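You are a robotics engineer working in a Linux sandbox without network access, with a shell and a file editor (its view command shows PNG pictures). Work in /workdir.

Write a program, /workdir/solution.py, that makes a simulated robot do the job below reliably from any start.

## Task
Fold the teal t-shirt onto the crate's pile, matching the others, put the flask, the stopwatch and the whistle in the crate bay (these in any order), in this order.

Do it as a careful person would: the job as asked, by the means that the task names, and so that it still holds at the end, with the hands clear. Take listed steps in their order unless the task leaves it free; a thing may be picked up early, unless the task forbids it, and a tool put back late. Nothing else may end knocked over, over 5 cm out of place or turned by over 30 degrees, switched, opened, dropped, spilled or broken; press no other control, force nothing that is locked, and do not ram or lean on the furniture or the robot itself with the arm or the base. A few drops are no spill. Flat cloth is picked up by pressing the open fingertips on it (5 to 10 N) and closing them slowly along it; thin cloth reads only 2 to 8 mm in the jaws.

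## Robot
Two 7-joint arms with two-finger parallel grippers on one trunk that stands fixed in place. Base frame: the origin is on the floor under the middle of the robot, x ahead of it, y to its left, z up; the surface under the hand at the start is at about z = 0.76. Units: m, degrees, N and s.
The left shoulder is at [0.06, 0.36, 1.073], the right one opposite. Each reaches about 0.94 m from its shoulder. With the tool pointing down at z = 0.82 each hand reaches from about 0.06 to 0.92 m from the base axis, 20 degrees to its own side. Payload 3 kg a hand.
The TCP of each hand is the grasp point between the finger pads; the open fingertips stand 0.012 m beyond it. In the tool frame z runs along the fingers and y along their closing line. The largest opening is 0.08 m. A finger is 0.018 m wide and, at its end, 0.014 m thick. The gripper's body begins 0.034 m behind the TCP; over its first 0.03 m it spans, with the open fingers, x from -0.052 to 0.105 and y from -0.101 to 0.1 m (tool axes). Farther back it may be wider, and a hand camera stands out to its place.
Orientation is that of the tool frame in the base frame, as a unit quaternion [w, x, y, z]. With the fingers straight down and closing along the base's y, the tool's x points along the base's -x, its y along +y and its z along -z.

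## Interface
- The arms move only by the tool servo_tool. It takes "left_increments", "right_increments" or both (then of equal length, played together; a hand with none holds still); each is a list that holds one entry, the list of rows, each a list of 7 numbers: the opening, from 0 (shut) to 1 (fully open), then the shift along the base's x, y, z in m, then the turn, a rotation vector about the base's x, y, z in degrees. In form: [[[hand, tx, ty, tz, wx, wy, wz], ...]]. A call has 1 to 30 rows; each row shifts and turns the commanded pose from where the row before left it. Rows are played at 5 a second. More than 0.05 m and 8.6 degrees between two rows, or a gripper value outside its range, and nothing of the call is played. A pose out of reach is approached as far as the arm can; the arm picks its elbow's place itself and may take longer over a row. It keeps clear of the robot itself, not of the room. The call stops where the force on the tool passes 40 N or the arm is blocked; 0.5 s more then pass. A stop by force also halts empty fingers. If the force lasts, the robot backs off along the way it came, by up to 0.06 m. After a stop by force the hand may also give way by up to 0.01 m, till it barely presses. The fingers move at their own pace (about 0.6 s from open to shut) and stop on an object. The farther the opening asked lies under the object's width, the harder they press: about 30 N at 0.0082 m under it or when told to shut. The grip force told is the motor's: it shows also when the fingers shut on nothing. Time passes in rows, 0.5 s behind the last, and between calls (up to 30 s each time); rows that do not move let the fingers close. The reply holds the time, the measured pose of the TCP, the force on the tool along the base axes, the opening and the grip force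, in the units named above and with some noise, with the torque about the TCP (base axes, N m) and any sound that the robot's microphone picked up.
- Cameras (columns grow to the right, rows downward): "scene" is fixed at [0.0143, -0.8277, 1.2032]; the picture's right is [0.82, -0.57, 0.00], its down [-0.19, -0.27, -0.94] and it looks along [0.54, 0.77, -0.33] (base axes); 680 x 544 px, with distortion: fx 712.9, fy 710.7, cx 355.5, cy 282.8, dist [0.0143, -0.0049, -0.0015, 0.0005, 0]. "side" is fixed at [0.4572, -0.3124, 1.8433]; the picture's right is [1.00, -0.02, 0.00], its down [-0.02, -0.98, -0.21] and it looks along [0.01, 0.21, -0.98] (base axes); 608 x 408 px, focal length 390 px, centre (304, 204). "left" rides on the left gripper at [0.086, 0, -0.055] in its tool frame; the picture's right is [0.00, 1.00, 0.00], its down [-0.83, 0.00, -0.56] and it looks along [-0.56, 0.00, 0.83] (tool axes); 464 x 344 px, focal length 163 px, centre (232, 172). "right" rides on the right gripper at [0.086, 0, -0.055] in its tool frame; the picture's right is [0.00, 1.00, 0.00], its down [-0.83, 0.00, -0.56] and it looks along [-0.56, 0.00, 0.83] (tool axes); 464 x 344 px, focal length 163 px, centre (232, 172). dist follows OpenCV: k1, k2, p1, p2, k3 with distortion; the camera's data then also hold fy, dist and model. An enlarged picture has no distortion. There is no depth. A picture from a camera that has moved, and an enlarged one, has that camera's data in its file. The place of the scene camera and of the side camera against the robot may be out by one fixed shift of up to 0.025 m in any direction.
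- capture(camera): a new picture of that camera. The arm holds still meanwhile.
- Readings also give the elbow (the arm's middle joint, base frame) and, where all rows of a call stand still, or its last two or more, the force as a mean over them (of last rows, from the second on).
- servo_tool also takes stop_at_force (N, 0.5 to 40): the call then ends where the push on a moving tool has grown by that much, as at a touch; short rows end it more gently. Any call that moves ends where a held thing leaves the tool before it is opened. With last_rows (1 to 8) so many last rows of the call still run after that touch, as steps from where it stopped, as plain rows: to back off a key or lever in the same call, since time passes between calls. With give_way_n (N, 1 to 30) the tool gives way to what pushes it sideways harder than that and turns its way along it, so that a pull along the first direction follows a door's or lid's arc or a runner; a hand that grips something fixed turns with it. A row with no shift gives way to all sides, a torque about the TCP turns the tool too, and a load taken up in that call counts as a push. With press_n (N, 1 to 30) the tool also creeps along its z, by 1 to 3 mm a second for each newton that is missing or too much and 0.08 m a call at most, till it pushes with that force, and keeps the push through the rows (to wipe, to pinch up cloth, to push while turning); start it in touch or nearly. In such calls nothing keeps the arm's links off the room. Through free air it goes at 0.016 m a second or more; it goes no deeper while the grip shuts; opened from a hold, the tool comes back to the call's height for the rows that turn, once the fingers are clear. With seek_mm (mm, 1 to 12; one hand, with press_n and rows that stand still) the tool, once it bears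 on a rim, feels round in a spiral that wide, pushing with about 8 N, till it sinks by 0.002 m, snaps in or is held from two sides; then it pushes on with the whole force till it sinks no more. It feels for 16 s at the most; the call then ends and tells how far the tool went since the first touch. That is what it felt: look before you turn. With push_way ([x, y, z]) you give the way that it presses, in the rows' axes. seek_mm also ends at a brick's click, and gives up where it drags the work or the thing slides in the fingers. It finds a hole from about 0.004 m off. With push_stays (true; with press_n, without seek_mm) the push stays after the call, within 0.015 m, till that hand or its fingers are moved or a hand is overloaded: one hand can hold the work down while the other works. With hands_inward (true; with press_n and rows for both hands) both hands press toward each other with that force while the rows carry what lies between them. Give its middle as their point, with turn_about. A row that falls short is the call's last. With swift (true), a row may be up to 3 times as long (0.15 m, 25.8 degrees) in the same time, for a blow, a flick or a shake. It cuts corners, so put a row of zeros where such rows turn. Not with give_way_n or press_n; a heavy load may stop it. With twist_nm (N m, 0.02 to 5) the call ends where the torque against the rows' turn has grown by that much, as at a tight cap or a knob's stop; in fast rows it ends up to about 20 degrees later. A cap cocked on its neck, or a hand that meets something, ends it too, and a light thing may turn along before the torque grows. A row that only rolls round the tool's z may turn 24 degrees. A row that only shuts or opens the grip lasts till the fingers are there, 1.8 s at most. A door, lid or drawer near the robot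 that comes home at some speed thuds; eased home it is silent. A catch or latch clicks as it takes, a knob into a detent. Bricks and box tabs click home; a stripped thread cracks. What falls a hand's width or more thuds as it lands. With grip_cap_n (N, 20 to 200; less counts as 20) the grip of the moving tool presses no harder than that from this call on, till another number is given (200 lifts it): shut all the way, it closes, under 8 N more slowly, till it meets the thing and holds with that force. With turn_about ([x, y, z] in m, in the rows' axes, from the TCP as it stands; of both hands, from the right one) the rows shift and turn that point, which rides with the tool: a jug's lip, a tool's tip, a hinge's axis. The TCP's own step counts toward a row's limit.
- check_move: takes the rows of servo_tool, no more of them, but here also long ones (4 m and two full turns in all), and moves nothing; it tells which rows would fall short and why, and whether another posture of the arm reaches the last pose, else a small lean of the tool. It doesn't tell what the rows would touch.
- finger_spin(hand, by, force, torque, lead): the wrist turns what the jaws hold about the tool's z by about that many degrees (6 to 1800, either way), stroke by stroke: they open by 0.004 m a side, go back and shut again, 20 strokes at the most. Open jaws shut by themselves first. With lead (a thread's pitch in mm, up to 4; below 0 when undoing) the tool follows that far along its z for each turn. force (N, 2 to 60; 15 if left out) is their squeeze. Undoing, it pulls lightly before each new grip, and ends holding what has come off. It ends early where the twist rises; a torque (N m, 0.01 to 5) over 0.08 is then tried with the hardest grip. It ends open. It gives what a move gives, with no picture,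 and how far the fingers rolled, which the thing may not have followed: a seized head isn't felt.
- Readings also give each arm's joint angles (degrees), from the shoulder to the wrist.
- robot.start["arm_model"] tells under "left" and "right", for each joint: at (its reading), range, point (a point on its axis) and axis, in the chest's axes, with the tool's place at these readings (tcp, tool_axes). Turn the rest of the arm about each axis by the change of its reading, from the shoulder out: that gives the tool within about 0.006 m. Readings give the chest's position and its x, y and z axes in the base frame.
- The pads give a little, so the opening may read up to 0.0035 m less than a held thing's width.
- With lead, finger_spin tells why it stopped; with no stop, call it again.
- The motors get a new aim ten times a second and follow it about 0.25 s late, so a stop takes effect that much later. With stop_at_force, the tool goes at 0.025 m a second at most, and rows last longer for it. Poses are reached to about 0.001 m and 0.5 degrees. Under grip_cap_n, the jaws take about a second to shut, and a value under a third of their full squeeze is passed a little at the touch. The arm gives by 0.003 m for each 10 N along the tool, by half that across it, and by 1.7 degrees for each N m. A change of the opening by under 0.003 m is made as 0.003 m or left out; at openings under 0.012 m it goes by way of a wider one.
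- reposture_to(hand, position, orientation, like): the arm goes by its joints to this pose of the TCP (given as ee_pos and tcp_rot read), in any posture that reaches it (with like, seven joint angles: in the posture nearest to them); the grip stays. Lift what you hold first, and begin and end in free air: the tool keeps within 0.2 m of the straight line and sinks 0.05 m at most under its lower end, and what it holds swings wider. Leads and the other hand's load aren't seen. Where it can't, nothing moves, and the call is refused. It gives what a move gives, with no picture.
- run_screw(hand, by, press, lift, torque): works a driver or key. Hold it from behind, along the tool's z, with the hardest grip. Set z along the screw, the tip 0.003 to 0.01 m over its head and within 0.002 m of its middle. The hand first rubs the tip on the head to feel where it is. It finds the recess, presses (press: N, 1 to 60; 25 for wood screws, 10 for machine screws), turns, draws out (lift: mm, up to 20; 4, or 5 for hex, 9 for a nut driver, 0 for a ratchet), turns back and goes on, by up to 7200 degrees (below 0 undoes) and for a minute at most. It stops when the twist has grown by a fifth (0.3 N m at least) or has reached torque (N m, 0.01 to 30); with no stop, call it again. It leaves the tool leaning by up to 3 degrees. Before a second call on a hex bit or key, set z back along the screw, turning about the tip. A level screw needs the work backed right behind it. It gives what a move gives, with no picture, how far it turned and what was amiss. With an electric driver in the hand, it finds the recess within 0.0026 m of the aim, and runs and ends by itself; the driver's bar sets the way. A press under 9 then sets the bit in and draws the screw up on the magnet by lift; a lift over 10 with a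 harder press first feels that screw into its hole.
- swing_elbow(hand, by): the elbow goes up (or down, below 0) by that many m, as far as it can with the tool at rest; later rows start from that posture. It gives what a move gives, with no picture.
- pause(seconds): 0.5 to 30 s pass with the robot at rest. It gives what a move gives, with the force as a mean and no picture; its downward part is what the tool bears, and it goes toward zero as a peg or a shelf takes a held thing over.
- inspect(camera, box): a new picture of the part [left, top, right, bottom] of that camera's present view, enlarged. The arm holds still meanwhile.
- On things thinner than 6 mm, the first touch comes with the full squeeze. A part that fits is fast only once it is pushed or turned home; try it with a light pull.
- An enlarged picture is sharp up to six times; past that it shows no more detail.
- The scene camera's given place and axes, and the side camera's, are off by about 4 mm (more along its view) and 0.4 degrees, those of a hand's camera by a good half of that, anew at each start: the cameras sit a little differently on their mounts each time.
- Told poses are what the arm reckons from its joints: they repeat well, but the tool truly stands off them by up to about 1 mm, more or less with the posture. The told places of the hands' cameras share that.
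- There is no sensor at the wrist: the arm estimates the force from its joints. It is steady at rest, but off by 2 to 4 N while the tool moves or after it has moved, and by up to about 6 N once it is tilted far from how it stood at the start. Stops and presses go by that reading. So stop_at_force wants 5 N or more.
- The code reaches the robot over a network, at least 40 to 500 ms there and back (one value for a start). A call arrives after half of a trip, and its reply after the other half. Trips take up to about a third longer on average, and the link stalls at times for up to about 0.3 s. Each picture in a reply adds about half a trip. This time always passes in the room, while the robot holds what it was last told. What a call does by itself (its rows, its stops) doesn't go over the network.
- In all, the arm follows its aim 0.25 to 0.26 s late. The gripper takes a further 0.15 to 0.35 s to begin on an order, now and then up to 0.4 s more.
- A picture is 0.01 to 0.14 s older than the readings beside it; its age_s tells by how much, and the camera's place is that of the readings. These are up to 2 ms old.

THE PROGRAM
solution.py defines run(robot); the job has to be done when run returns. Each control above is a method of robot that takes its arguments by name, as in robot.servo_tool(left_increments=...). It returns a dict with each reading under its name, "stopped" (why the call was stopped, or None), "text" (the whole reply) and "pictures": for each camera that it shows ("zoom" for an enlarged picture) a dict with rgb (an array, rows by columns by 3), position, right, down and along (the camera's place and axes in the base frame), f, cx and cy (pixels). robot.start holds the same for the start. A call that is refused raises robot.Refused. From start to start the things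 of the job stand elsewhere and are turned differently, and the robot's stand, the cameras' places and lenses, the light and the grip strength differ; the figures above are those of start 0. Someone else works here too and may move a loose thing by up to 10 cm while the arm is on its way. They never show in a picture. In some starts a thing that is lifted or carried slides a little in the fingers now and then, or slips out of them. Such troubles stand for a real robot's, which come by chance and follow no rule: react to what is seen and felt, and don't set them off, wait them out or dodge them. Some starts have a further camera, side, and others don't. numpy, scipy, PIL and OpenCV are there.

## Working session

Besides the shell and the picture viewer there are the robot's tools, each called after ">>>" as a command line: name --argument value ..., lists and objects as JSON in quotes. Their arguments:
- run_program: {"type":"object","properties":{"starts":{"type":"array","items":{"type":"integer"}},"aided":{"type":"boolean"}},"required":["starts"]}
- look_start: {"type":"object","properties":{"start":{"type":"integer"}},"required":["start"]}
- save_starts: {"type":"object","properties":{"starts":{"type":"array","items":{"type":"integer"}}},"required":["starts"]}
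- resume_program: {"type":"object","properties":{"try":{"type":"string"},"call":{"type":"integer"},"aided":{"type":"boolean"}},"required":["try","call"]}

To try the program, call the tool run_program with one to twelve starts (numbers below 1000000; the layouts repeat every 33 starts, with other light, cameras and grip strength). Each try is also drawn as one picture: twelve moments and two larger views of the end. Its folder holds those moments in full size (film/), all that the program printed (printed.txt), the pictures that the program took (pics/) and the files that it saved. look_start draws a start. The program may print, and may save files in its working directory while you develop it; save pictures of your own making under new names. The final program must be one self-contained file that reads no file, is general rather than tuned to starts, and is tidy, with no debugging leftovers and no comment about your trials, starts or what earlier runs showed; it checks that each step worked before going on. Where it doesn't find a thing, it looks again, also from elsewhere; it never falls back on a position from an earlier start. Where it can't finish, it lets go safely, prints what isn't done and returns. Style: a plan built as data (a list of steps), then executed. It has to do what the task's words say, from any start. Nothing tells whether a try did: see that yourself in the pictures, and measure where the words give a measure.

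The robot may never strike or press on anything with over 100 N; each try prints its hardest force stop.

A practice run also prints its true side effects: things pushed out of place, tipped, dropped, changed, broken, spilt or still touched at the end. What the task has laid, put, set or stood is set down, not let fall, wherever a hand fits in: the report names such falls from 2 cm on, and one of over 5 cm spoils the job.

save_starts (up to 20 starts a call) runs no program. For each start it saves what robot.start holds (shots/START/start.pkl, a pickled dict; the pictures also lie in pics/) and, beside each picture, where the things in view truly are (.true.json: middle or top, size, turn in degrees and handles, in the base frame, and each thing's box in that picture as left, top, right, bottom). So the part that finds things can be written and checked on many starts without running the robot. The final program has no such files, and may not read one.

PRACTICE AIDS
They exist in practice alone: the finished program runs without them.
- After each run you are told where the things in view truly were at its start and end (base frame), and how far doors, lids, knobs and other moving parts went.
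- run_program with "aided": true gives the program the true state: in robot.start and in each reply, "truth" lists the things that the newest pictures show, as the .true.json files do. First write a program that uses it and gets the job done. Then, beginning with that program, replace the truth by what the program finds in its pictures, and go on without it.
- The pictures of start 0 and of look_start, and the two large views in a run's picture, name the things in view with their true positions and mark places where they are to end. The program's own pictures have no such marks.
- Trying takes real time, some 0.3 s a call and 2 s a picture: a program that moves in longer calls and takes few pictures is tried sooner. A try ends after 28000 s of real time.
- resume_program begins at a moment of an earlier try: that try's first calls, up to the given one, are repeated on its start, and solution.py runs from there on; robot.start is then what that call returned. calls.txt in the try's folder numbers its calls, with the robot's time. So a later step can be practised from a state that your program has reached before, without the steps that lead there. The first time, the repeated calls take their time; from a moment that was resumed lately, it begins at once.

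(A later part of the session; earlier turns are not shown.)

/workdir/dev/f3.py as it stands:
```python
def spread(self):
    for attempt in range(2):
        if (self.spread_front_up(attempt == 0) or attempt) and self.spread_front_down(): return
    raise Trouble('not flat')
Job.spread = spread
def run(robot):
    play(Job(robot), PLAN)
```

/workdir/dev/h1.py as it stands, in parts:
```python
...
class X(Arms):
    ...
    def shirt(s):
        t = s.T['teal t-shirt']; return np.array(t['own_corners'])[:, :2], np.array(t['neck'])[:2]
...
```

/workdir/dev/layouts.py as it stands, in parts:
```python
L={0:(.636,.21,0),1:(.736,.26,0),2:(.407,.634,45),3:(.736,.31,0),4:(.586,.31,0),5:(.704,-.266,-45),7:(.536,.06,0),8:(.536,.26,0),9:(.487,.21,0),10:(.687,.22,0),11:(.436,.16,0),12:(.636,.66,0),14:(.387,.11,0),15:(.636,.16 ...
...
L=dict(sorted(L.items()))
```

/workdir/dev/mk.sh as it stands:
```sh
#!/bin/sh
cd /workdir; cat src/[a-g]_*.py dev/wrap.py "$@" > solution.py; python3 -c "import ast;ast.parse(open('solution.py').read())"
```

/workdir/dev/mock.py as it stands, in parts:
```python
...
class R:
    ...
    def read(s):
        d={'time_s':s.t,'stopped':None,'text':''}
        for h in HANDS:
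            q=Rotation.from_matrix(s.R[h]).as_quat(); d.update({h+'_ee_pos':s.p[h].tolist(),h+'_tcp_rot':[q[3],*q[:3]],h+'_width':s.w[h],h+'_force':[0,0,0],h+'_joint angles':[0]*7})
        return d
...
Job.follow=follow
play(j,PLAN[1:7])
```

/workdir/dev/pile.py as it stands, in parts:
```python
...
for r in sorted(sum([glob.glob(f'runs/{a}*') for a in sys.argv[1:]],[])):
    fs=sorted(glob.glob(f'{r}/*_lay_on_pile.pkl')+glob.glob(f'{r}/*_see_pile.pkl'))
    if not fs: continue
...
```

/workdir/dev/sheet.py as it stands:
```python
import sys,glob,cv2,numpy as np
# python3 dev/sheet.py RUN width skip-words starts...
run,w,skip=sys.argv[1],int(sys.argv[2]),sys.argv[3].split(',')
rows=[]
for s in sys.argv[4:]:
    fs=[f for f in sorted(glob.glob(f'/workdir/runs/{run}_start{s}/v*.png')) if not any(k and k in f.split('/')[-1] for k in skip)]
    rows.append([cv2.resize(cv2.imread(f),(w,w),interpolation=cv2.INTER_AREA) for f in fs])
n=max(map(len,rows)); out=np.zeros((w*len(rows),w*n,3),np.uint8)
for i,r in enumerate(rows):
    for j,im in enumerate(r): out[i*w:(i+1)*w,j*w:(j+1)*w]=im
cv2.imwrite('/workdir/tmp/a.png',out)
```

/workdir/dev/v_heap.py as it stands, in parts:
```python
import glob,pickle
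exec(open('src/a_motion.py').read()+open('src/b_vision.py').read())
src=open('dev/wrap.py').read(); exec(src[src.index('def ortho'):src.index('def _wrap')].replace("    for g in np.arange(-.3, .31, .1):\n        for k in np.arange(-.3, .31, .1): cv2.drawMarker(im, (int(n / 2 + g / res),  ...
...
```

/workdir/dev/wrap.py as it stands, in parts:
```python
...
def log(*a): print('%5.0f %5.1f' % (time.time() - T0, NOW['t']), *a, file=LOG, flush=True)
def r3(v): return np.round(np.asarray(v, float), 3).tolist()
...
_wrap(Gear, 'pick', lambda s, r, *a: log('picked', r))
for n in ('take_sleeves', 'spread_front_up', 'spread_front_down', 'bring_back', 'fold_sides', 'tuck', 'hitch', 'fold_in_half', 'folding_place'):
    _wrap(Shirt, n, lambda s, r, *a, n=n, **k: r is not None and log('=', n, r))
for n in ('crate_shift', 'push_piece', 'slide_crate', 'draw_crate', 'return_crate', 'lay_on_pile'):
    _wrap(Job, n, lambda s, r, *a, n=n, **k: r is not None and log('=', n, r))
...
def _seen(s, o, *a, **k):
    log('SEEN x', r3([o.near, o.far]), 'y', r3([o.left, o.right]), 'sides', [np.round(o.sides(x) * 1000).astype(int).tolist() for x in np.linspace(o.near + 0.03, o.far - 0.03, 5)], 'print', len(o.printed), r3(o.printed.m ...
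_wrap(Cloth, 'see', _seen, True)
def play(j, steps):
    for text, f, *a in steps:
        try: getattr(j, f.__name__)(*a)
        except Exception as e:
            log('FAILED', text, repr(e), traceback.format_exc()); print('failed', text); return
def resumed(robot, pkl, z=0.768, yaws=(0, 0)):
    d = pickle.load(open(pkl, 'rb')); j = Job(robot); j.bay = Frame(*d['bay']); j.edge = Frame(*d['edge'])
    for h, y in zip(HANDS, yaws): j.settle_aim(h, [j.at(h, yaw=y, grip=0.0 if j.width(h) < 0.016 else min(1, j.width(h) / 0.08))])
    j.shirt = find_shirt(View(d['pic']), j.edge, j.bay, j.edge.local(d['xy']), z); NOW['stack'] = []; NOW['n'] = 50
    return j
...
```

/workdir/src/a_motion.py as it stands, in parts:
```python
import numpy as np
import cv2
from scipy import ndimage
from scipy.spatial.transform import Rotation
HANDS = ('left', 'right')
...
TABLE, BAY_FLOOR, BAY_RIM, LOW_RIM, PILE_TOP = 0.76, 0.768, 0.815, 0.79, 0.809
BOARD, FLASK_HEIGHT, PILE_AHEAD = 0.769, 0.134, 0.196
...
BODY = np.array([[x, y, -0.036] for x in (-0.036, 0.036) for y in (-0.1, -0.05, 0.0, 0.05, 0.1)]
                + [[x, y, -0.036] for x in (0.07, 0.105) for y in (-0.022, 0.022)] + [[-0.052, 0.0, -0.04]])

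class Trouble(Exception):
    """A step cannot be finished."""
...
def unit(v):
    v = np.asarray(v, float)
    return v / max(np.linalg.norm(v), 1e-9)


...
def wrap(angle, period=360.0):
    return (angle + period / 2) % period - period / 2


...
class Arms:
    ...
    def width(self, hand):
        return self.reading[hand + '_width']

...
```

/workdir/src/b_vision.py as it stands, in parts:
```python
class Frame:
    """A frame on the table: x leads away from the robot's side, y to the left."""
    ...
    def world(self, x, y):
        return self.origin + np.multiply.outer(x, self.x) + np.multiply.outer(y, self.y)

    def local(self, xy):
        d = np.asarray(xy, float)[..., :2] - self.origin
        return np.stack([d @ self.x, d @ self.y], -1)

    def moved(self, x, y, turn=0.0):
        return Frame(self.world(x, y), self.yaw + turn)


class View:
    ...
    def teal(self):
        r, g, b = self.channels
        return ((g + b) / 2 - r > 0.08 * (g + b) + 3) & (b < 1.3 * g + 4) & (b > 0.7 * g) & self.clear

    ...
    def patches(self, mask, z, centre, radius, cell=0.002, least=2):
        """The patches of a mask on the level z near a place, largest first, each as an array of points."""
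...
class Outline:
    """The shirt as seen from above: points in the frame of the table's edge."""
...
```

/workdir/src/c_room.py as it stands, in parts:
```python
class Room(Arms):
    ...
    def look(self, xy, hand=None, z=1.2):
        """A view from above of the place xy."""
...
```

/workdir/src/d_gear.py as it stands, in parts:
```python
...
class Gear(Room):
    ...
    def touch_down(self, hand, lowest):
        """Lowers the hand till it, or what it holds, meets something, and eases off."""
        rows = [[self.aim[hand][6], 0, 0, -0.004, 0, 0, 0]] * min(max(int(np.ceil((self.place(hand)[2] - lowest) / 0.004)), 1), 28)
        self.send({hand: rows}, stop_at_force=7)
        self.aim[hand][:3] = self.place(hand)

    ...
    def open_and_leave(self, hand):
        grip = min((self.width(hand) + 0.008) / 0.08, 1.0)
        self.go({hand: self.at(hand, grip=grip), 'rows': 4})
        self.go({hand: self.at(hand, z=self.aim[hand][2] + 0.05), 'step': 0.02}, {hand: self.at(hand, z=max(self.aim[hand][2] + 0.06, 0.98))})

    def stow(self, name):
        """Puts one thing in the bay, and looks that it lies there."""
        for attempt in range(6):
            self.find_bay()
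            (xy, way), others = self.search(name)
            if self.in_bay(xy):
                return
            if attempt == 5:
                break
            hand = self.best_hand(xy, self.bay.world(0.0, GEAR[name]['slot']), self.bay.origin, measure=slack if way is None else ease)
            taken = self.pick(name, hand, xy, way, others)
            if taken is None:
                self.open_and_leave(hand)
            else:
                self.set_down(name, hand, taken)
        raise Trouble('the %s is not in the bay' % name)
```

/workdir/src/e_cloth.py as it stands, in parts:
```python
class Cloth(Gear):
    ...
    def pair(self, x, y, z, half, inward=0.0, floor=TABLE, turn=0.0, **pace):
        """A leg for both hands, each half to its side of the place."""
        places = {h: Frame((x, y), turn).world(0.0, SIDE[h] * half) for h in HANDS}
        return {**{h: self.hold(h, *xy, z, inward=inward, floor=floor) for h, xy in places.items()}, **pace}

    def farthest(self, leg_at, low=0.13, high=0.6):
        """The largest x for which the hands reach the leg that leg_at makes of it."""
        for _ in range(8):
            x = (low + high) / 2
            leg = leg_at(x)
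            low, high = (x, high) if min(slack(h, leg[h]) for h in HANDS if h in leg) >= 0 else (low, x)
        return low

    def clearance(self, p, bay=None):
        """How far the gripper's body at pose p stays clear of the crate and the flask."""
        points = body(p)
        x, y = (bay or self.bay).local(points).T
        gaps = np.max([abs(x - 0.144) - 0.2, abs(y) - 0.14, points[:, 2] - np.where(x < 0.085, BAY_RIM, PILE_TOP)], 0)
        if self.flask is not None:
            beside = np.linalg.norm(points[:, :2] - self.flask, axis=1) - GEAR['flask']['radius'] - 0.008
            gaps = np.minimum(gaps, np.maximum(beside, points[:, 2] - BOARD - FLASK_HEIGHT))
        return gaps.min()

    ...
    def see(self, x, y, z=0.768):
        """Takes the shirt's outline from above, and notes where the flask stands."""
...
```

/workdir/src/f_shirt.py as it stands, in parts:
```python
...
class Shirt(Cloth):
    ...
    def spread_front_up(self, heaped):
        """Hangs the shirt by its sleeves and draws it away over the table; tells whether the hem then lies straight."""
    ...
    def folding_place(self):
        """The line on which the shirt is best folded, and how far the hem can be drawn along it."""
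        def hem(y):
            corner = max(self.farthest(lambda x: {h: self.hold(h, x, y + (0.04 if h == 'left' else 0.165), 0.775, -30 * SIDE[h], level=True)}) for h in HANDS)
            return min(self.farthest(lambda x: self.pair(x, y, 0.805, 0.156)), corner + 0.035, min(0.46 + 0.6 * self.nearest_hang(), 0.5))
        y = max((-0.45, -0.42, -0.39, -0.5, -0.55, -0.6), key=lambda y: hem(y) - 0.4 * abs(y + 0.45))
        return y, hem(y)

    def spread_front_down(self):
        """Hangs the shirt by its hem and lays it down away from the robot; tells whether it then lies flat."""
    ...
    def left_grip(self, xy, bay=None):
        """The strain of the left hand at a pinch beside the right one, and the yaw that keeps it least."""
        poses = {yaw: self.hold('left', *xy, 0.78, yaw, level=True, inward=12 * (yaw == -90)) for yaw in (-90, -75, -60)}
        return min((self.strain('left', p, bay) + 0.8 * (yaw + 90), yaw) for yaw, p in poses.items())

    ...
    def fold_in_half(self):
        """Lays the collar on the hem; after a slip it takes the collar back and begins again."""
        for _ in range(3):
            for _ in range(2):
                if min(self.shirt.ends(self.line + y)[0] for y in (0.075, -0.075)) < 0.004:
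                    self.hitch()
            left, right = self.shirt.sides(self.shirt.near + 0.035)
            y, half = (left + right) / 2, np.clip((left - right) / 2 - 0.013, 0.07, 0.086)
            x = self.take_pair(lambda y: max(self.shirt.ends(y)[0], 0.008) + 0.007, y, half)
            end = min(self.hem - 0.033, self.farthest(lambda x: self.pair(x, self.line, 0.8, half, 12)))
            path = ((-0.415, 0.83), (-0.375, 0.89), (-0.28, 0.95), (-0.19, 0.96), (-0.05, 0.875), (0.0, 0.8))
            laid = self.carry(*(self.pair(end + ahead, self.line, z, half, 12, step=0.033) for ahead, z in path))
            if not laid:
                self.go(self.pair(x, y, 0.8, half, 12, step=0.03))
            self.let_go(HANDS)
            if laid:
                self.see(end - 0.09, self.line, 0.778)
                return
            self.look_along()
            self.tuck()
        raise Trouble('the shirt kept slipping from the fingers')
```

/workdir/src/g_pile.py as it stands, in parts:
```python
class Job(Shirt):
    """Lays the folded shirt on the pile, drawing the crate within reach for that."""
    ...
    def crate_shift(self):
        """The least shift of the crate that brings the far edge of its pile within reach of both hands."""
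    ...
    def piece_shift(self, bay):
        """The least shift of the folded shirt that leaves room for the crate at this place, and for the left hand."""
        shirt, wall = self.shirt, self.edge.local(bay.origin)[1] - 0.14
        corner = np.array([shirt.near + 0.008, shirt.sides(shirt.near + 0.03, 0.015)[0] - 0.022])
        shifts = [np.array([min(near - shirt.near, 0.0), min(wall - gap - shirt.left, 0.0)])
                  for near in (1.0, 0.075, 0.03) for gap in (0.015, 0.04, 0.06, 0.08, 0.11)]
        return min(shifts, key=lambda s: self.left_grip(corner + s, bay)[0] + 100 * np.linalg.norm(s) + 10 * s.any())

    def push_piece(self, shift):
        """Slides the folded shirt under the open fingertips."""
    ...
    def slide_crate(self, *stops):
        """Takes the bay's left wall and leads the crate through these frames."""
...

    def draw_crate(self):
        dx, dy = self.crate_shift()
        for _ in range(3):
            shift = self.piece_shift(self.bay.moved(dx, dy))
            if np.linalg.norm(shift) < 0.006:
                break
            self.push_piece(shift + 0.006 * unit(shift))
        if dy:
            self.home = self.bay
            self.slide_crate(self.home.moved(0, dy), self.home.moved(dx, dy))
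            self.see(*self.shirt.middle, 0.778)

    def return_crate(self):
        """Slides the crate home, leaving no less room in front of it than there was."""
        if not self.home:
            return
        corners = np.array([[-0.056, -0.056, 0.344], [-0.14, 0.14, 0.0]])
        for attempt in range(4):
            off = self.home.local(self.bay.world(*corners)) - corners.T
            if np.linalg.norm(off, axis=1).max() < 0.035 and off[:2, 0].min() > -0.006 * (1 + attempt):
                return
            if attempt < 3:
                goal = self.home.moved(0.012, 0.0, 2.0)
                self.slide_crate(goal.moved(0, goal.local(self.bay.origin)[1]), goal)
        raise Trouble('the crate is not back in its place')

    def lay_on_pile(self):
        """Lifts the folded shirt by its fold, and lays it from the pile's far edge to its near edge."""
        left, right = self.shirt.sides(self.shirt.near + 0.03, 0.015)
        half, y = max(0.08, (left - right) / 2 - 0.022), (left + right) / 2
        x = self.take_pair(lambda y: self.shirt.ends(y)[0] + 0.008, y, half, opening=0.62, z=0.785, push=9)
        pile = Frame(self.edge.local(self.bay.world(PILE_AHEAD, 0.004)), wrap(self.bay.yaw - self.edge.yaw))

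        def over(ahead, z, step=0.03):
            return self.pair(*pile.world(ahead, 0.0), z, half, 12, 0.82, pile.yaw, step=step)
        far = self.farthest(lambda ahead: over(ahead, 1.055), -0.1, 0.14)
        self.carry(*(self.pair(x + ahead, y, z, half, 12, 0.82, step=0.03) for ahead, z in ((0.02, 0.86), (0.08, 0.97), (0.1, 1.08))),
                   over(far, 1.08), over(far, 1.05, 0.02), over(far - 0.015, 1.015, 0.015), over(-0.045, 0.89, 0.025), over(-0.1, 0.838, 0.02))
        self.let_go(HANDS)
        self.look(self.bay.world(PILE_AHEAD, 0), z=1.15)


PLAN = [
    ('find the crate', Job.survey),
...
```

```bash
cd /workdir; python3 - <<'E'
def between(f,a,new):
    s=open(f).read(); i=s.index(a); open(f,'w').write(s[:i]+new)
between('src/g_pile.py','PLAN = [','''Step = namedtuple('Step', 'name text action needs')

PLAN = [
    Step('survey', 'find the crate', Job.survey, None),
    Step('spread', 'spread the shirt front down', Job.spread, 'survey'),
    Step('sides', 'fold in its sides', Job.fold_sides, 'spread'),
    Step('half', 'fold it in half', Job.fold_in_half, 'sides'),
    Step('draw', 'draw the crate within reach', Job.draw_crate, 'half'),
    Step('pile', 'lay the shirt on the pile', Job.lay_on_pile, 'draw'),
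    Step('home', 'put the crate back', Job.return_crate, 'survey'),
    Step('flask', 'put the flask in the bay', lambda job: job.stow('flask'), 'survey'),
    Step('stopwatch', 'put the stopwatch in the bay', lambda job: job.stow('stopwatch'), 'survey'),
    Step('whistle', 'put the whistle in the bay', lambda job: job.stow('whistle'), 'survey'),
]


def run(robot):
    job, done = Job(robot), {None}
    for step in PLAN:
        try:
            if step.needs not in done:
                raise Trouble('an earlier step failed')
            step.action(job)
            done.add(step.name)
        except (Trouble, robot.Refused) as trouble:
            print('Not done: %s (%s).' % (step.text, trouble))
            job.free_hands()
''')
s=open('src/a_motion.py').read().replace("import numpy as np\nimport cv2\n","from collections import namedtuple\n\nimport cv2\nimport numpy as np\n"); open('src/a_motion.py','w').write(s)
s=open('src/d_gear.py').read()
s=s.replace('''    def stow(self, name):''','''    def free_hands(self):
        """Sets down whatever a hand still holds, and lifts the hands clear."""
        for hand in HANDS:
            if self.aim[hand][6] == 0 and self.width(hand) > 0.001:
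                self.touch_down(hand, TABLE + 0.015)
            if self.aim[hand][6] == 0 or self.aim[hand][2] < 0.95:
                self.open_and_leave(hand)

    def stow(self, name):''')
open('src/d_gear.py','w').write(s)
s=open('dev/wrap.py').read()
i=s.index('def play'); j=s.index('def resumed')
s=s[:i]+'''def play(j, steps):
    for s in steps:
        try: s.action(j) if s.action.__name__ == '<lambda>' else getattr(j, s.action.__name__)()
        except Exception as e:
            log('FAILED', s.text, repr(e), traceback.format_exc()); print('failed', s.text); return
PLAN = [s._replace(action=getattr(Job, s.action.__name__)) if 0 else s for s in PLAN]
'''+s[j:]
s=s.replace("'crate_shift', 'push_piece'","'crate_shift', 'piece_shift', 'push_piece'")
open('dev/wrap.py','w').write(s)
E
cat > dev/t_piece.py <<'E'
exec(''.join(open(f).read() for f in sorted(__import__('glob').glob('src/[a-g]_*.py'))))
exec(open('dev/layouts.py').read())
import time
for k,(x,y,a) in L.items():
    if k in (2,5,25,19,21,22,13,6,31,30): continue
    j=Job.__new__(Job); j.bay=Frame((x,y),a); j.edge=j.bay.moved(-.185,0); j.flask=None
    t=time.time(); yy,hem=j.folding_place(); end=min(hem+0.01,j.farthest(lambda x:j.pair(x,yy,0.8,0.08,12)))
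    g=np.stack(np.meshgrid(np.arange(end+.04-.235,end+.04,.002),np.arange(yy-.106,yy+.106,.002)),-1).reshape(-1,2); j.shirt=Outline(g,g[:0])
    c=j.crate_shift(); b=j.bay.moved(*c); s=j.piece_shift(b); cor=np.array([j.shirt.near+.008,j.shirt.left-.022])+s
    print(k,(x,y),'crate',c.round(3),'shift',s.round(3),'piece near %.3f right %.3f'%(j.shirt.near+s[0],j.shirt.right+s[1]),'grip',np.round(j.left_grip(cor,b)),'%.1fs'%(time.time()-t))
E
python3 dev/t_piece.py; sh dev/mk.sh dev/f3.py; python3 dev/mock.py; grep -E "FAILED|SHORT|Error" tmp/m_start21/log.txt | head
```

```text
0 (0.636, 0.21) crate [-0.015 -0.18 ] shift [-0.099 -0.094] piece near 0.075 right -0.590 grip [ 12. -75.] 1.5s
1 (0.736, 0.26) crate [-0.124 -0.32 ] shift [-0.052 -0.161] piece near 0.030 right -0.687 grip [ 58. -75.] 1.8s
3 (0.736, 0.31) crate [-0.107 -0.32 ] shift [-0.063 -0.226] piece near 0.030 right -0.782 grip [ 16. -90.] 1.6s
4 (0.586, 0.31) crate [ 0.   -0.18] shift [ 0.    -0.086] piece near 0.243 right -0.642 grip [ 12. -90.] 1.3s
7 (0.536, 0.06) crate [0. 0.] shift [0. 0.] piece near 0.157 right -0.496 grip [ 12. -90.] 0.8s
8 (0.536, 0.26) crate [ 0.   -0.04] shift [0. 0.] piece near 0.267 right -0.556 grip [ 12. -90.] 0.8s
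9 (0.487, 0.21) crate [0. 0.] shift [0. 0.] piece near 0.282 right -0.556 grip [ 12. -90.] 0.6s
10 (0.687, 0.22) crate [-0.091 -0.32 ] shift [-0.098 -0.254] piece near 0.030 right -0.750 grip [ 44. -60.] 1.9s
11 (0.436, 0.16) crate [0. 0.] shift [0. 0.] piece near 0.291 right -0.556 grip [ 12. -90.] 0.5s
12 (0.636, 0.66) crate [-0.122 -0.41 ] shift [ 0.    -0.214] piece near 0.209 right -0.870 grip [ 12. -90.] 1.5s
14 (0.387, 0.11) crate [0. 0.] shift [0. 0.] piece near 0.297 right -0.556 grip [ 12. -90.] 0.5s
15 (0.636, 0.16) crate [ 0.   -0.16] shift [-0.067 -0.054] piece near 0.075 right -0.550 grip [ 12. -90.] 1.4s
16 (0.686, 0.26) crate [-0.073 -0.32 ] shift [-0.089 -0.176] piece near 0.030 right -0.732 grip [ 14. -75.] 1.7s
17 (0.686, 0.21) crate [-0.095 -0.32 ] shift [-0.094 -0.254] piece near 0.030 right -0.750 grip [ 48. -60.] 1.7s
18 (0.486, 0.2) crate [0. 0.] shift [0. 0.] piece near 0.275 right -0.556 grip [ 12. -90.] 0.6s
20 (0.436, 0.06) crate [0. 0.] shift [0. 0.] piece near 0.223 right -0.526 grip [ 12. -90.] 0.6s
23 (0.586, 0.21) crate [ 0.   -0.08] shift [ 0.    -0.044] piece near 0.223 right -0.540 grip [ 12. -90.] 1.0s
24 (0.686, 0.41) crate [-0.087 -0.32 ] shift [-0.123 -0.256] piece near 0.075 right -0.782 grip [ 12. -90.] 1.3s
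26 (0.636, 0.26) crate [-0.015 -0.18 ] shift [ 0.    -0.086] piece near 0.168 right -0.642 grip [ 12. -90.] 1.5s
27 (0.386, 0.01) crate [0. 0.] shift [0. 0.] piece near 0.220 right -0.526 grip [ 12. -90.] 0.6s
28 (0.436, -0.14) crate [0. 0.] shift [0. 0.] piece near -0.028 right -0.496 grip [ 12. -90.] 0.6s
29 (0.436, 0.26) crate [0. 0.] shift [0. 0.] piece near 0.315 right -0.556 grip [ 12. -90.] 0.5s
32 (0.486, 0.31) crate [ 0.   -0.02] shift [0. 0.] piece near 0.289 right -0.556 grip [ 12. -90.] 0.6s
    0  32.4    SHORT right [0.881, -0.41, 0.97, 90.0, 7.985, -0.486, 0.7] -0.0
    2  57.8    SHORT right [0.844, -0.031, 0.97, 0.0, 14.755, 6.189, 0.5] -0.001
    2  78.6    SHORT right [0.844, -0.245, 0.97, 0.0, 0.0, 0.0, 0.4] -0.0
```

```bash
cd /workdir; python3 - <<'E'
def sub(f,a,b):
    s=open(f).read(); assert s.count(a)==1,(f,a,s.count(a)); open(f,'w').write(s.replace(a,b))
sub('src/a_motion.py',"for x in (0.07, 0.105) for y in (-0.022, 0.022)]","for x in (0.07, 0.088, 0.105) for y in (-0.022, 0.0, 0.022)]")
sub('src/e_cloth.py',"        if self.flask is not None:\n","        gaps = np.where(BODY[:, 0] > 0.06, np.maximum(gaps, np.minimum(0.05 - abs(x), 0.134 - abs(y))), gaps)\n        if self.flask is not None:\n")
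sub('src/e_cloth.py','stays clear of the crate and the flask."""','stays clear of the crate and the flask; the camera may dip into the bay."""')
f='src/g_pile.py'
sub(f,"shirt, wall = self.shirt, self.edge.local(bay.origin)[1] - 0.14","shirt, (x, wall) = self.shirt, self.edge.local(bay.world(0.0, -0.14))")
sub(f,'''for near in (1.0, 0.075, 0.03) for gap in (0.015, 0.04, 0.06, 0.08, 0.11)]''','''for near in (shirt.near, x - 0.008, max(x - 0.105, 0.025)) for gap in (0.015, 0.036, 0.06, 0.085, 0.11)]''')
sub(f,"[0] + 100 * np.linalg.norm(s) + 10 * s.any())","[0] + 40 * np.linalg.norm(s) - 200 * s[1] + 10 * s.any())")
sub(f,"for _ in range(3):\n            shift = self.piece_shift","for _ in range(2):\n            shift = self.piece_shift")
sub(f,"if np.linalg.norm(shift) < 0.006:","if np.linalg.norm(shift) < 0.008:")
sub(f,"shift + 0.006 * unit(shift)","shift + 0.004 * unit(shift)")
E
python3 dev/t_piece.py
```

```text
0 (0.636, 0.21) crate [-0.015 -0.18 ] shift [ 0.   -0.07] piece near 0.174 right -0.566 grip [ 12. -90.] 1.6s
1 (0.736, 0.26) crate [-0.124 -0.32 ] shift [-0.029 -0.182] piece near 0.053 right -0.708 grip [ 16. -90.] 1.7s
3 (0.736, 0.31) crate [-0.107 -0.32 ] shift [-0.022 -0.152] piece near 0.070 right -0.708 grip [ 12. -90.] 1.6s
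4 (0.586, 0.31) crate [ 0.   -0.18] shift [-0.066 -0.012] piece near 0.177 right -0.568 grip [ 12. -90.] 1.2s
7 (0.536, 0.06) crate [0. 0.] shift [0. 0.] piece near 0.157 right -0.496 grip [ 12. -90.] 0.8s
8 (0.536, 0.26) crate [ 0.   -0.04] shift [0. 0.] piece near 0.267 right -0.556 grip [ 12. -90.] 0.9s
9 (0.487, 0.21) crate [0. 0.] shift [0. 0.] piece near 0.282 right -0.556 grip [ 12. -90.] 0.4s
10 (0.687, 0.22) crate [-0.091 -0.32 ] shift [-0.042 -0.21 ] piece near 0.086 right -0.706 grip [ 31. -90.] 1.9s
11 (0.436, 0.16) crate [0. 0.] shift [0. 0.] piece near 0.291 right -0.556 grip [ 12. -90.] 0.6s
12 (0.636, 0.66) crate [-0.122 -0.41 ] shift [-0.154 -0.14 ] piece near 0.055 right -0.796 grip [ 12. -90.] 1.7s
14 (0.387, 0.11) crate [0. 0.] shift [0. 0.] piece near 0.297 right -0.556 grip [ 12. -90.] 0.5s
15 (0.636, 0.16) crate [ 0.   -0.16] shift [-0.062 -0.05 ] piece near 0.080 right -0.546 grip [ 12. -90.] 1.4s
16 (0.686, 0.26) crate [-0.073 -0.32 ] shift [-0.015 -0.152] piece near 0.104 right -0.708 grip [ 16. -90.] 1.6s
17 (0.686, 0.21) crate [-0.095 -0.32 ] shift [-0.043 -0.21 ] piece near 0.082 right -0.706 grip [ 43. -90.] 1.9s
18 (0.486, 0.2) crate [0. 0.] shift [0. 0.] piece near 0.275 right -0.556 grip [ 12. -90.] 0.5s
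20 (0.436, 0.06) crate [0. 0.] shift [0. 0.] piece near 0.223 right -0.526 grip [ 12. -90.] 0.6s
23 (0.586, 0.21) crate [ 0.   -0.08] shift [-0.143  0.   ] piece near 0.080 right -0.496 grip [ 12. -90.] 1.0s
24 (0.686, 0.41) crate [-0.087 -0.32 ] shift [-0.107 -0.182] piece near 0.090 right -0.708 grip [ 12. -90.] 1.8s
26 (0.636, 0.26) crate [-0.015 -0.18 ] shift [ 0.    -0.012] piece near 0.168 right -0.568 grip [ 12. -90.] 1.6s
27 (0.386, 0.01) crate [0. 0.] shift [0. 0.] piece near 0.220 right -0.526 grip [ 12. -90.] 0.6s
28 (0.436, -0.14) crate [0. 0.] shift [0. 0.] piece near -0.028 right -0.496 grip [ 12. -90.] 0.5s
29 (0.436, 0.26) crate [0. 0.] shift [0. 0.] piece near 0.315 right -0.556 grip [ 12. -90.] 0.4s
32 (0.486, 0.31) crate [ 0.   -0.02] shift [0. 0.] piece near 0.289 right -0.556 grip [ 12. -90.] 0.7s
```

```bash
cd /workdir; python3 - <<'E'
def sub(f,a,b):
    s=open(f).read(); assert s.count(a)==1,(f,a,s.count(a)); open(f,'w').write(s.replace(a,b))
def between(f,a,b,new):
    s=open(f).read(); i=s.index(a); j=s.index(b,i); open(f,'w').write(s[:i]+new+s[j:])
f='src/g_pile.py'
between(f,"    def draw_crate","    def return_crate",'''    def make_room(self, bay):
        for _ in range(2):
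            shift = self.piece_shift(bay)
            if np.linalg.norm(shift) > 0.009:
                self.push_piece(shift + 0.004 * unit(shift))

    def draw_crate(self):
        dx, dy = self.crate_shift()
        self.make_room(self.bay.moved(dx, dy))
        if dy:
            self.home = self.home or self.bay
            self.slide_crate(self.bay.moved(0, dy), self.bay.moved(dx, dy))
            self.see(*self.shirt.middle, 0.778)
            self.make_room(self.bay)

''')
sub(f,'''        self.look(self.bay.world(PILE_AHEAD, 0), z=1.15)
''','''
    def check_pile(self):
        """Looks that the pile's outline is still that of one folded shirt."""
        pile = self.bay.moved(PILE_AHEAD, 0.004)
        view = self.look(pile.origin, z=1.15)
        for patch in view.patches(view.teal(), PILE_TOP + 0.017, pile.origin, 0.25)[:1]:
            edges = np.percentile(pile.local(patch), [0.5, 99.5], axis=0)
            if (abs(abs(edges) - PILE_SIZE / 2) < 0.025).all():
                return
        raise Trouble('the shirt does not match the pile')
''')
sub(f,"    Step('home',","    Step('match', 'see that it matches the pile', Job.check_pile, 'pile'),\n    Step('home',")
sub('src/a_motion.py',"DOWN = ","PILE_SIZE = np.array([0.244, 0.215])\nDOWN = ")
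s=open('dev/wrap.py').read()
s=s.replace("PLAN = [s._replace(action=getattr(Job, s.action.__name__)) if 0 else s for s in PLAN]\n","").replace("'return_crate', 'lay_on_pile'","'return_crate', 'lay_on_pile', 'check_pile'").replace("'crate_shift', 'piece_shift'","'crate_shift', 'free_hands', 'piece_shift'").replace("for n in ('take_sleeves',","for n in ('spread', 'take_sleeves',")
s=s.replace("'print', len(o.printed)","'flask', s.flask is not None and r3(s.edge.local(s.flask)), 'print', len(o.printed)")
open('dev/wrap.py','w').write(s)
s=open('dev/pile.py').read().replace("_see_pile","_check_pile"); open('dev/pile.py','w').write(s)
E
cat > dev/f4.py <<'E'
def spread(self):
    for attempt in range(2):
        if (self.spread_front_up(attempt == 0) or attempt) and self.spread_front_down(): return
    raise Trouble('not flat')
Job.spread = spread
PLAN = [s if s.action.__name__ == '<lambda>' else s._replace(action=getattr(Job, s.action.__name__)) for s in PLAN]
E
sh dev/mk.sh dev/f4.py; sed -i 's/^play(j,PLAN\[1:7\])/Job.survey=lambda s:None\nfor s in PLAN[1:8]: s.action(j)/' dev/mock.py; python3 dev/mock.py 2>&1 | tail -5; grep -E "FAILED|SHORT|Error|piece_shift" tmp/m_start21/log.txt | head
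```

```text
    for s in PLAN[1:8]: s.action(j)
                        ~~~~~~~~^^^
  File "<string>", line 1128, in g
  File "<string>", line 1075, in check_pile
Trouble: the shirt does not match the pile
    1  32.4    SHORT right [0.881, -0.41, 0.97, 90.0, 7.985, -0.486, 0.7] -0.0
    3  57.8    SHORT right [0.844, -0.031, 0.97, 0.0, 14.755, 6.189, 0.5] -0.001
    3  78.6    SHORT right [0.844, -0.245, 0.97, 0.0, 0.0, 0.0, 0.4] -0.0
    5 157.0 > piece_shift
    5 157.0 = piece_shift [ 0.    -0.128]
    5 169.2 > piece_shift
    5 169.2 = piece_shift [ 0.         -0.15214014]
    6 203.6 > piece_shift
    6 203.6 = piece_shift [ 0.         -0.02316998]
    6 215.2 > piece_shift
```

>>> run_program --starts '[34,36,50,45,39,62]'

```text
start 34: the program ran to its end; ended at 467 s after 197 calls; force stops 0; side effects: none; picture: runs/021_start34/film.png
truly, at the start (base frame, m): teal t-shirt middle [0.706, -0.35, 0.79], its own corners (two of the hem, then the upper outer ends) [[0.628, -0.329, 0.762], [0.694, -0.379, 0.765], [0.693, -0.435, 0.761], [0.651, -0.26, 0.761]], the middle of its top edge [0.805, -0.375, 0.769], 18% lying open; flask middle [0.623, 0.324, 0.836], turned -101.0 degrees; crate bay top [0.736, 0.26, 0.768], turned -90.0 degrees; stopwatch middle [0.62, 0.234, 0.778], turned -93.0 degrees; whistle middle [0.611, 0.145, 0.778], turned -81.0 degrees; gear board middle [0.618, 0.231, 0.764], turned -93.0 degrees
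truly, at the end (base frame, m): teal t-shirt middle [0.932, 0.266, 0.823], its own corners (two of the hem, then the upper outer ends) [[1.018, 0.296, 0.823], [1.025, 0.226, 0.818], [0.941, 0.226, 0.814], [0.91, 0.32, 0.824]], the middle of its top edge [1.061, 0.269, 0.809], 29% lying open; flask middle [0.744, 0.36, 0.835], turned -98.0 degrees; crate bay top [0.744, 0.258, 0.768], turned -90.0 degrees; stopwatch middle [0.748, 0.225, 0.777], turned -131.0 degrees; whistle middle [0.754, 0.175, 0.777], turned -166.0 degrees; gear board middle [0.618, 0.231, 0.764], turned -93.0 degrees; squad crate middle [0.888, 0.26, 0.787], turned -90.0 degrees; folded teal t-shirt middle [0.94, 0.264, 0.799], turned -89.0 degrees; folded teal t-shirt middle [0.938, 0.261, 0.778], turned -90.0 degrees
truly, parts that move: kitchen scale tare button slides from 0 (shut) to 2 (open) mm: -0 at the start, -0 to -0 on the way, -0 at the end; dial turns from 0 (shut) to 355 (open) degrees: 0 at the start, 0 to 0 on the way, 0 at the end; table box carry handle turns from 0 (shut) to 92 (open) degrees: -0 at the start, -0 to -0 on the way, -0 at the end; table box right latch turns from 0 (shut) to 150 (open) degrees: 148 at the start, 148 to 148 on the way, 148 at the end

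start 36: the program ran to its end; ended at 494 s after 184 calls; force stops 0; side effects: none; picture: runs/021_start36/film.png
truly, at the start (base frame, m): teal t-shirt middle [0.675, -0.328, 0.79], its own corners (two of the hem, then the upper outer ends) [[0.6, -0.299, 0.762], [0.661, -0.355, 0.765], [0.653, -0.412, 0.761], [0.63, -0.233, 0.761]], the middle of its top edge [0.771, -0.364, 0.769], 18% lying open; flask middle [0.613, 0.393, 0.836], turned -98.0 degrees; crate bay top [0.736, 0.31, 0.768], turned -90.0 degrees; stopwatch middle [0.614, 0.303, 0.778], turned -90.0 degrees; whistle middle [0.611, 0.214, 0.778], turned -78.0 degrees; gear board middle [0.613, 0.3, 0.764], turned -90.0 degrees; squad crate middle [0.88, 0.31, 0.787], turned -90.0 degrees
truly, at the end (base frame, m): teal t-shirt middle [0.93, 0.316, 0.823], its own corners (two of the hem, then the upper outer ends) [[1.029, 0.351, 0.824], [1.036, 0.258, 0.819], [0.913, 0.273, 0.816], [0.896, 0.353, 0.814]], the middle of its top edge [1.054, 0.325, 0.811], 29% lying open; flask middle [0.745, 0.408, 0.835], turned -100.0 degrees; crate bay top [0.746, 0.31, 0.768], turned -89.0 degrees; stopwatch middle [0.753, 0.274, 0.777], turned -135.0 degrees; whistle middle [0.763, 0.225, 0.777], turned -162.0 degrees; gear board middle [0.613, 0.3, 0.764], turned -90.0 degrees; squad crate middle [0.89, 0.311, 0.787], turned -89.0 degrees; folded teal t-shirt middle [0.942, 0.317, 0.799], turned -89.0 degrees; folded teal t-shirt middle [0.939, 0.314, 0.778], turned -90.0 degrees
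truly, parts that move: dial turns from 0 (shut) to 355 (open) degrees: 0 at the start, 0 to 0 on the way, 0 at the end; table box carry handle turns from 0 (shut) to 92 (open) degrees: -0 at the start, -0 to -0 on the way, -0 at the end; kitchen scale tare button slides from 0 (shut) to 2 (open) mm: -0 at the start, -0 to -0 on the way, -0 at the end; table box right latch turns from 0 (shut) to 150 (open) degrees: 148 at the start, 148 to 148 on the way, 148 at the end

start 50: the program ran to its end; ended at 512 s after 198 calls; force stops 1, the hardest at 40 N; side effects: none; picture: runs/021_start50/film.png
truly, at the start (base frame, m): teal t-shirt middle [0.623, -0.491, 0.79], its own corners (two of the hem, then the upper outer ends) [[0.549, -0.461, 0.762], [0.608, -0.518, 0.765], [0.6, -0.574, 0.761], [0.58, -0.395, 0.761]], the middle of its top edge [0.718, -0.528, 0.769], 18% lying open; flask middle [0.574, 0.414, 0.836], turned -100.0 degrees; crate bay top [0.686, 0.21, 0.768], turned -90.0 degrees; stopwatch middle [0.572, 0.324, 0.778], turned -92.0 degrees; whistle middle [0.566, 0.234, 0.778], turned -80.0 degrees; gear board middle [0.571, 0.321, 0.764], turned -92.0 degrees; table box right latch middle [0.636, 0.636, 0.879], turned to 148.0 degrees (shut 0.0, open 150.0); squad crate middle [0.83, 0.21, 0.787], turned -90.0 degrees
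truly, at the end (base frame, m): teal t-shirt middle [0.888, 0.22, 0.823], its own corners (two of the hem, then the upper outer ends) [[1.002, 0.247, 0.818], [1.002, 0.18, 0.824], [0.89, 0.169, 0.825], [0.863, 0.281, 0.819]], the middle of its top edge [0.999, 0.235, 0.826], 27% lying open; flask middle [0.692, 0.312, 0.835], turned -97.0 degrees; crate bay top [0.698, 0.211, 0.768], turned -88.0 degrees; stopwatch middle [0.703, 0.177, 0.777], turned -128.0 degrees; whistle middle [0.714, 0.127, 0.777], turned -160.0 degrees; squad crate middle [0.841, 0.216, 0.787], turned -88.0 degrees; folded teal t-shirt middle [0.893, 0.222, 0.799], turned -87.0 degrees; gear board middle [0.571, 0.321, 0.764], turned -92.0 degrees; folded teal t-shirt middle [0.891, 0.219, 0.778], turned -89.0 degrees
truly, parts that move: table box right latch turns from 0 (shut) to 150 (open) degrees: 148 at the start, 148 to 148 on the way, 148 at the end; dial turns from 0 (shut) to 355 (open) degrees: 0 at the start, 0 to 0 on the way, 0 at the end; table box carry handle turns from 0 (shut) to 92 (open) degrees: -0 at the start, -0 to -0 on the way, -0 at the end; kitchen scale tare button slides from 0 (shut) to 2 (open) mm: -0 at the start, -0 to -0 on the way, -0 at the end

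start 45: the program ran to its end; ended at 620 s after 260 calls; force stops 1, the hardest at 40 N; side effects: none; picture: runs/021_start45/film.png
truly, at the start (base frame, m): teal t-shirt middle [0.576, 0.06, 0.79], its own corners (two of the hem, then the upper outer ends) [[0.498, 0.079, 0.762], [0.565, 0.031, 0.765], [0.565, -0.026, 0.761], [0.52, 0.148, 0.761]], the middle of its top edge [0.676, 0.035, 0.769], 18% lying open; flask middle [0.51, 0.716, 0.836], turned -98.0 degrees; crate bay top [0.636, 0.66, 0.768], turned -90.0 degrees; stopwatch middle [0.511, 0.626, 0.778], turned -90.0 degrees; whistle middle [0.507, 0.536, 0.778], turned -78.0 degrees; gear board middle [0.51, 0.623, 0.764], turned -90.0 degrees
truly, at the end (base frame, m): teal t-shirt middle [0.884, 0.574, 0.804], its own corners (two of the hem, then the upper outer ends) [[0.718, 0.757, 0.823], [0.786, 0.565, 0.782], [0.932, 0.483, 0.781], [0.848, 0.547, 0.771]], the middle of its top edge [0.854, 0.436, 0.761], 39% lying open; flask middle [0.642, 0.757, 0.835], turned -134.0 degrees; crate bay top [0.648, 0.658, 0.768], turned -88.0 degrees; stopwatch middle [0.511, 0.626, 0.778], turned -90.0 degrees; whistle middle [0.658, 0.574, 0.777], turned -154.0 degrees; squad crate middle [0.791, 0.664, 0.787], turned -88.0 degrees; gear board middle [0.51, 0.623, 0.764], turned -90.0 degrees; folded teal t-shirt middle [0.844, 0.67, 0.799], turned -87.0 degrees; folded teal t-shirt middle [0.841, 0.667, 0.778], turned -88.0 degrees
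truly, parts that move: kitchen scale tare button slides from 0 (shut) to 2 (open) mm: -0 at the start, -0 to -0 on the way, -0 at the end; dial turns from 0 (shut) to 355 (open) degrees: 0 at the start, 0 to 0 on the way, 0 at the end; table box carry handle turns from 0 (shut) to 92 (open) degrees: -0 at the start, -0 to -0 on the way, -0 at the end; table box right latch turns from 0 (shut) to 150 (open) degrees: 148 at the start, 148 to 148 on the way, 148 at the end
Not done: see that it matches the pile (the shirt does not match the pile).
Not done: put the stopwatch in the bay (the stopwatch is not in the bay).

start 39: the program ran to its end; ended at 464 s after 186 calls; force stops 0; side effects: none; picture: runs/021_start39/film.png
truly, at the start (base frame, m): teal t-shirt middle [0.566, -0.286, 0.79], its own corners (two of the hem, then the upper outer ends) [[0.487, -0.274, 0.762], [0.558, -0.316, 0.765], [0.563, -0.373, 0.761], [0.502, -0.203, 0.761]], the middle of its top edge [0.667, -0.301, 0.769], 18% lying open; flask middle [0.467, 0.251, 0.836], turned 83.0 degrees; crate bay top [0.586, 0.31, 0.768], turned -90.0 degrees; stopwatch middle [0.464, 0.341, 0.778], turned 91.0 degrees; whistle middle [0.466, 0.43, 0.778], turned 103.0 degrees; gear board middle [0.465, 0.344, 0.764], turned 91.0 degrees; table box right latch middle [0.577, 0.712, 0.879], turned to 148.0 degrees (shut 0.0, open 150.0); squad crate middle [0.73, 0.31, 0.787], turned -90.0 degrees; folded teal t-shirt middle [0.782, 0.314, 0.799], turned -89.0 degrees; folded teal t-shirt middle [0.78, 0.311, 0.778], turned -91.0 degrees
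truly, at the end (base frame, m): teal t-shirt middle [0.782, 0.317, 0.823], its own corners (two of the hem, then the upper outer ends) [[0.895, 0.42, 0.837], [0.902, 0.293, 0.821], [0.822, 0.296, 0.823], [0.774, 0.367, 0.816]], the middle of its top edge [0.888, 0.323, 0.82], 28% lying open; flask middle [0.592, 0.41, 0.835], turned 99.0 degrees; crate bay top [0.593, 0.31, 0.768], turned -90.0 degrees; stopwatch middle [0.592, 0.282, 0.777], turned 50.0 degrees; whistle middle [0.584, 0.22, 0.777], turned 17.0 degrees; squad crate middle [0.737, 0.31, 0.787], turned -90.0 degrees; folded teal t-shirt middle [0.789, 0.315, 0.799], turned -90.0 degrees; folded teal t-shirt middle [0.787, 0.312, 0.778], turned -91.0 degrees; gear board middle [0.465, 0.344, 0.764], turned 91.0 degrees
truly, parts that move: table box right latch turns from 0 (shut) to 150 (open) degrees: 148 at the start, 148 to 148 on the way, 148 at the end; kitchen scale tare button slides from 0 (shut) to 2 (open) mm: -0 at the start, -0 to -0 on the way, -0 at the end; dial turns from 0 (shut) to 355 (open) degrees: 0 at the start, 0 to 0 on the way, 0 at the end; table box carry handle turns from 0 (shut) to 92 (open) degrees: -0 at the start, -0 to -0 on the way, -0 at the end

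start 62: the program ran to its end; ended at 501 s after 174 calls; force stops 0; side effects: none; picture: runs/021_start62/film.png
truly, at the start (base frame, m): teal t-shirt middle [0.375, -0.438, 0.79], its own corners (two of the hem, then the upper outer ends) [[0.299, -0.411, 0.762], [0.361, -0.466, 0.765], [0.356, -0.522, 0.761], [0.328, -0.344, 0.761]], the middle of its top edge [0.472, -0.471, 0.769], 18% lying open; flask middle [0.32, 0.311, 0.836], turned -98.0 degrees; crate bay top [0.436, 0.26, 0.768], turned -90.0 degrees; stopwatch middle [0.321, 0.221, 0.778], turned -90.0 degrees; whistle middle [0.317, 0.131, 0.778], turned -78.0 degrees; table box right latch middle [0.48, 0.652, 0.879], turned to 148.0 degrees (shut 0.0, open 150.0); folded teal t-shirt middle [0.632, 0.264, 0.799], turned -89.0 degrees; squad crate middle [0.58, 0.26, 0.787], turned -90.0 degrees; folded teal t-shirt middle [0.63, 0.261, 0.778], turned -91.0 degrees
truly, at the end (base frame, m): teal t-shirt middle [0.616, 0.259, 0.824], its own corners (two of the hem, then the upper outer ends) [[0.73, 0.291, 0.814], [0.745, 0.223, 0.834], [0.583, 0.257, 0.822], [0.641, 0.24, 0.824]], the middle of its top edge [0.723, 0.255, 0.826], 26% lying open; flask middle [0.431, 0.358, 0.835], turned -88.0 degrees; crate bay top [0.436, 0.26, 0.768], turned -90.0 degrees; stopwatch middle [0.436, 0.221, 0.777], turned -132.0 degrees; whistle middle [0.444, 0.17, 0.777], turned -164.0 degrees; gear board middle [0.32, 0.218, 0.764], turned -90.0 degrees; table box right latch middle [0.48, 0.652, 0.879], turned to 148.0 degrees (shut 0.0, open 150.0); storage box middle [0.472, 0.826, 0.84], turned -87.0 degrees; table box left latch middle [0.464, 0.999, 0.879], turned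 to 148.0 degrees (shut 0.0, open 150.0); squad crate middle [0.58, 0.26, 0.787], turned -90.0 degrees; folded teal t-shirt middle [0.632, 0.264, 0.799], turned -89.0 degrees; folded teal t-shirt middle [0.63, 0.261, 0.778], turned -91.0 degrees
truly, parts that move: table box right latch turns from 0 (shut) to 150 (open) degrees: 148 at the start, 148 to 148 on the way, 148 at the end; kitchen scale tare button slides from 0 (shut) to 2 (open) mm: -0 at the start, -0 to -0 on the way, -0 at the end; dial turns from 0 (shut) to 355 (open) degrees: 0 at the start, 0 to 0 on the way, 0 at the end; table box carry handle turns from 0 (shut) to 92 (open) degrees: -0 at the start, -0 to -0 on the way, -0 at the end; table box left latch turns from 0 (shut) to 150 (open) degrees: 148 at the start, 148 to 148 on the way, 148 at the end
```

```bash
cd /workdir; cp solution.py tmp/sol_021.py; python3 dev/sheet.py 021 215 survey,find_bay,search,stow 34 36 50 45 39 62; cp tmp/a.png tmp/b.png; python3 dev/pile.py 021; for s in 34 36 50 45 39 62; do echo == $s; grep -E "STOPPED|  ! " runs/021_start$s/log.txt | cut -c1-260 | head -8; done
```

```text
021_start34 x [-129 -123  107  117] y [-109 -105  109  113] size [0.246 0.222] fill 0.91
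021_start36 x [-133 -126  109  118] y [-113 -109  107  111] size [0.25  0.224] fill 0.92
021_start39 x [-121 -116  111  118] y [-114 -106  102  108] size [0.239 0.222] fill 0.91
021_start45 x [-127 -118  137  156] y [-211 -190   98  106] size [0.283 0.317] fill 0.69
021_start50 x [-127 -120  110  123] y [-108 -102  100  107] size [0.249 0.215] fill 0.89
021_start62 x [-127 -122  113  121] y [-110 -106   91   97] size [0.247 0.208] fill 0.90
== 34
== 36
== 50
== 45
 1390 127.6 STOPPED stopped in row 5 (right hand): the force on the tool passed its limit at 40 N (the readings are from after the stop); the commanded pose is now the measured one {'left': [], 'right': [0.009, 0.001]} ['stops so far: 1, the hardest at 40 N', 
 1601 146.7 STOPPED short of the goal {'left': [], 'right': [-0.012, -0.001]} ['right hand out of reach, approached as far as the arm can: row 1 (row 1: the arm is stretched; short by 0.007 m and 0.0 degrees)', 'stops so far: 1, the hardest at 40 N']
 5338 472.8   ! check_pile Trouble('the shirt does not match the pile')
 5626 586.8   ! stow Trouble('the stopwatch is not in the bay')
== 39
== 62
```

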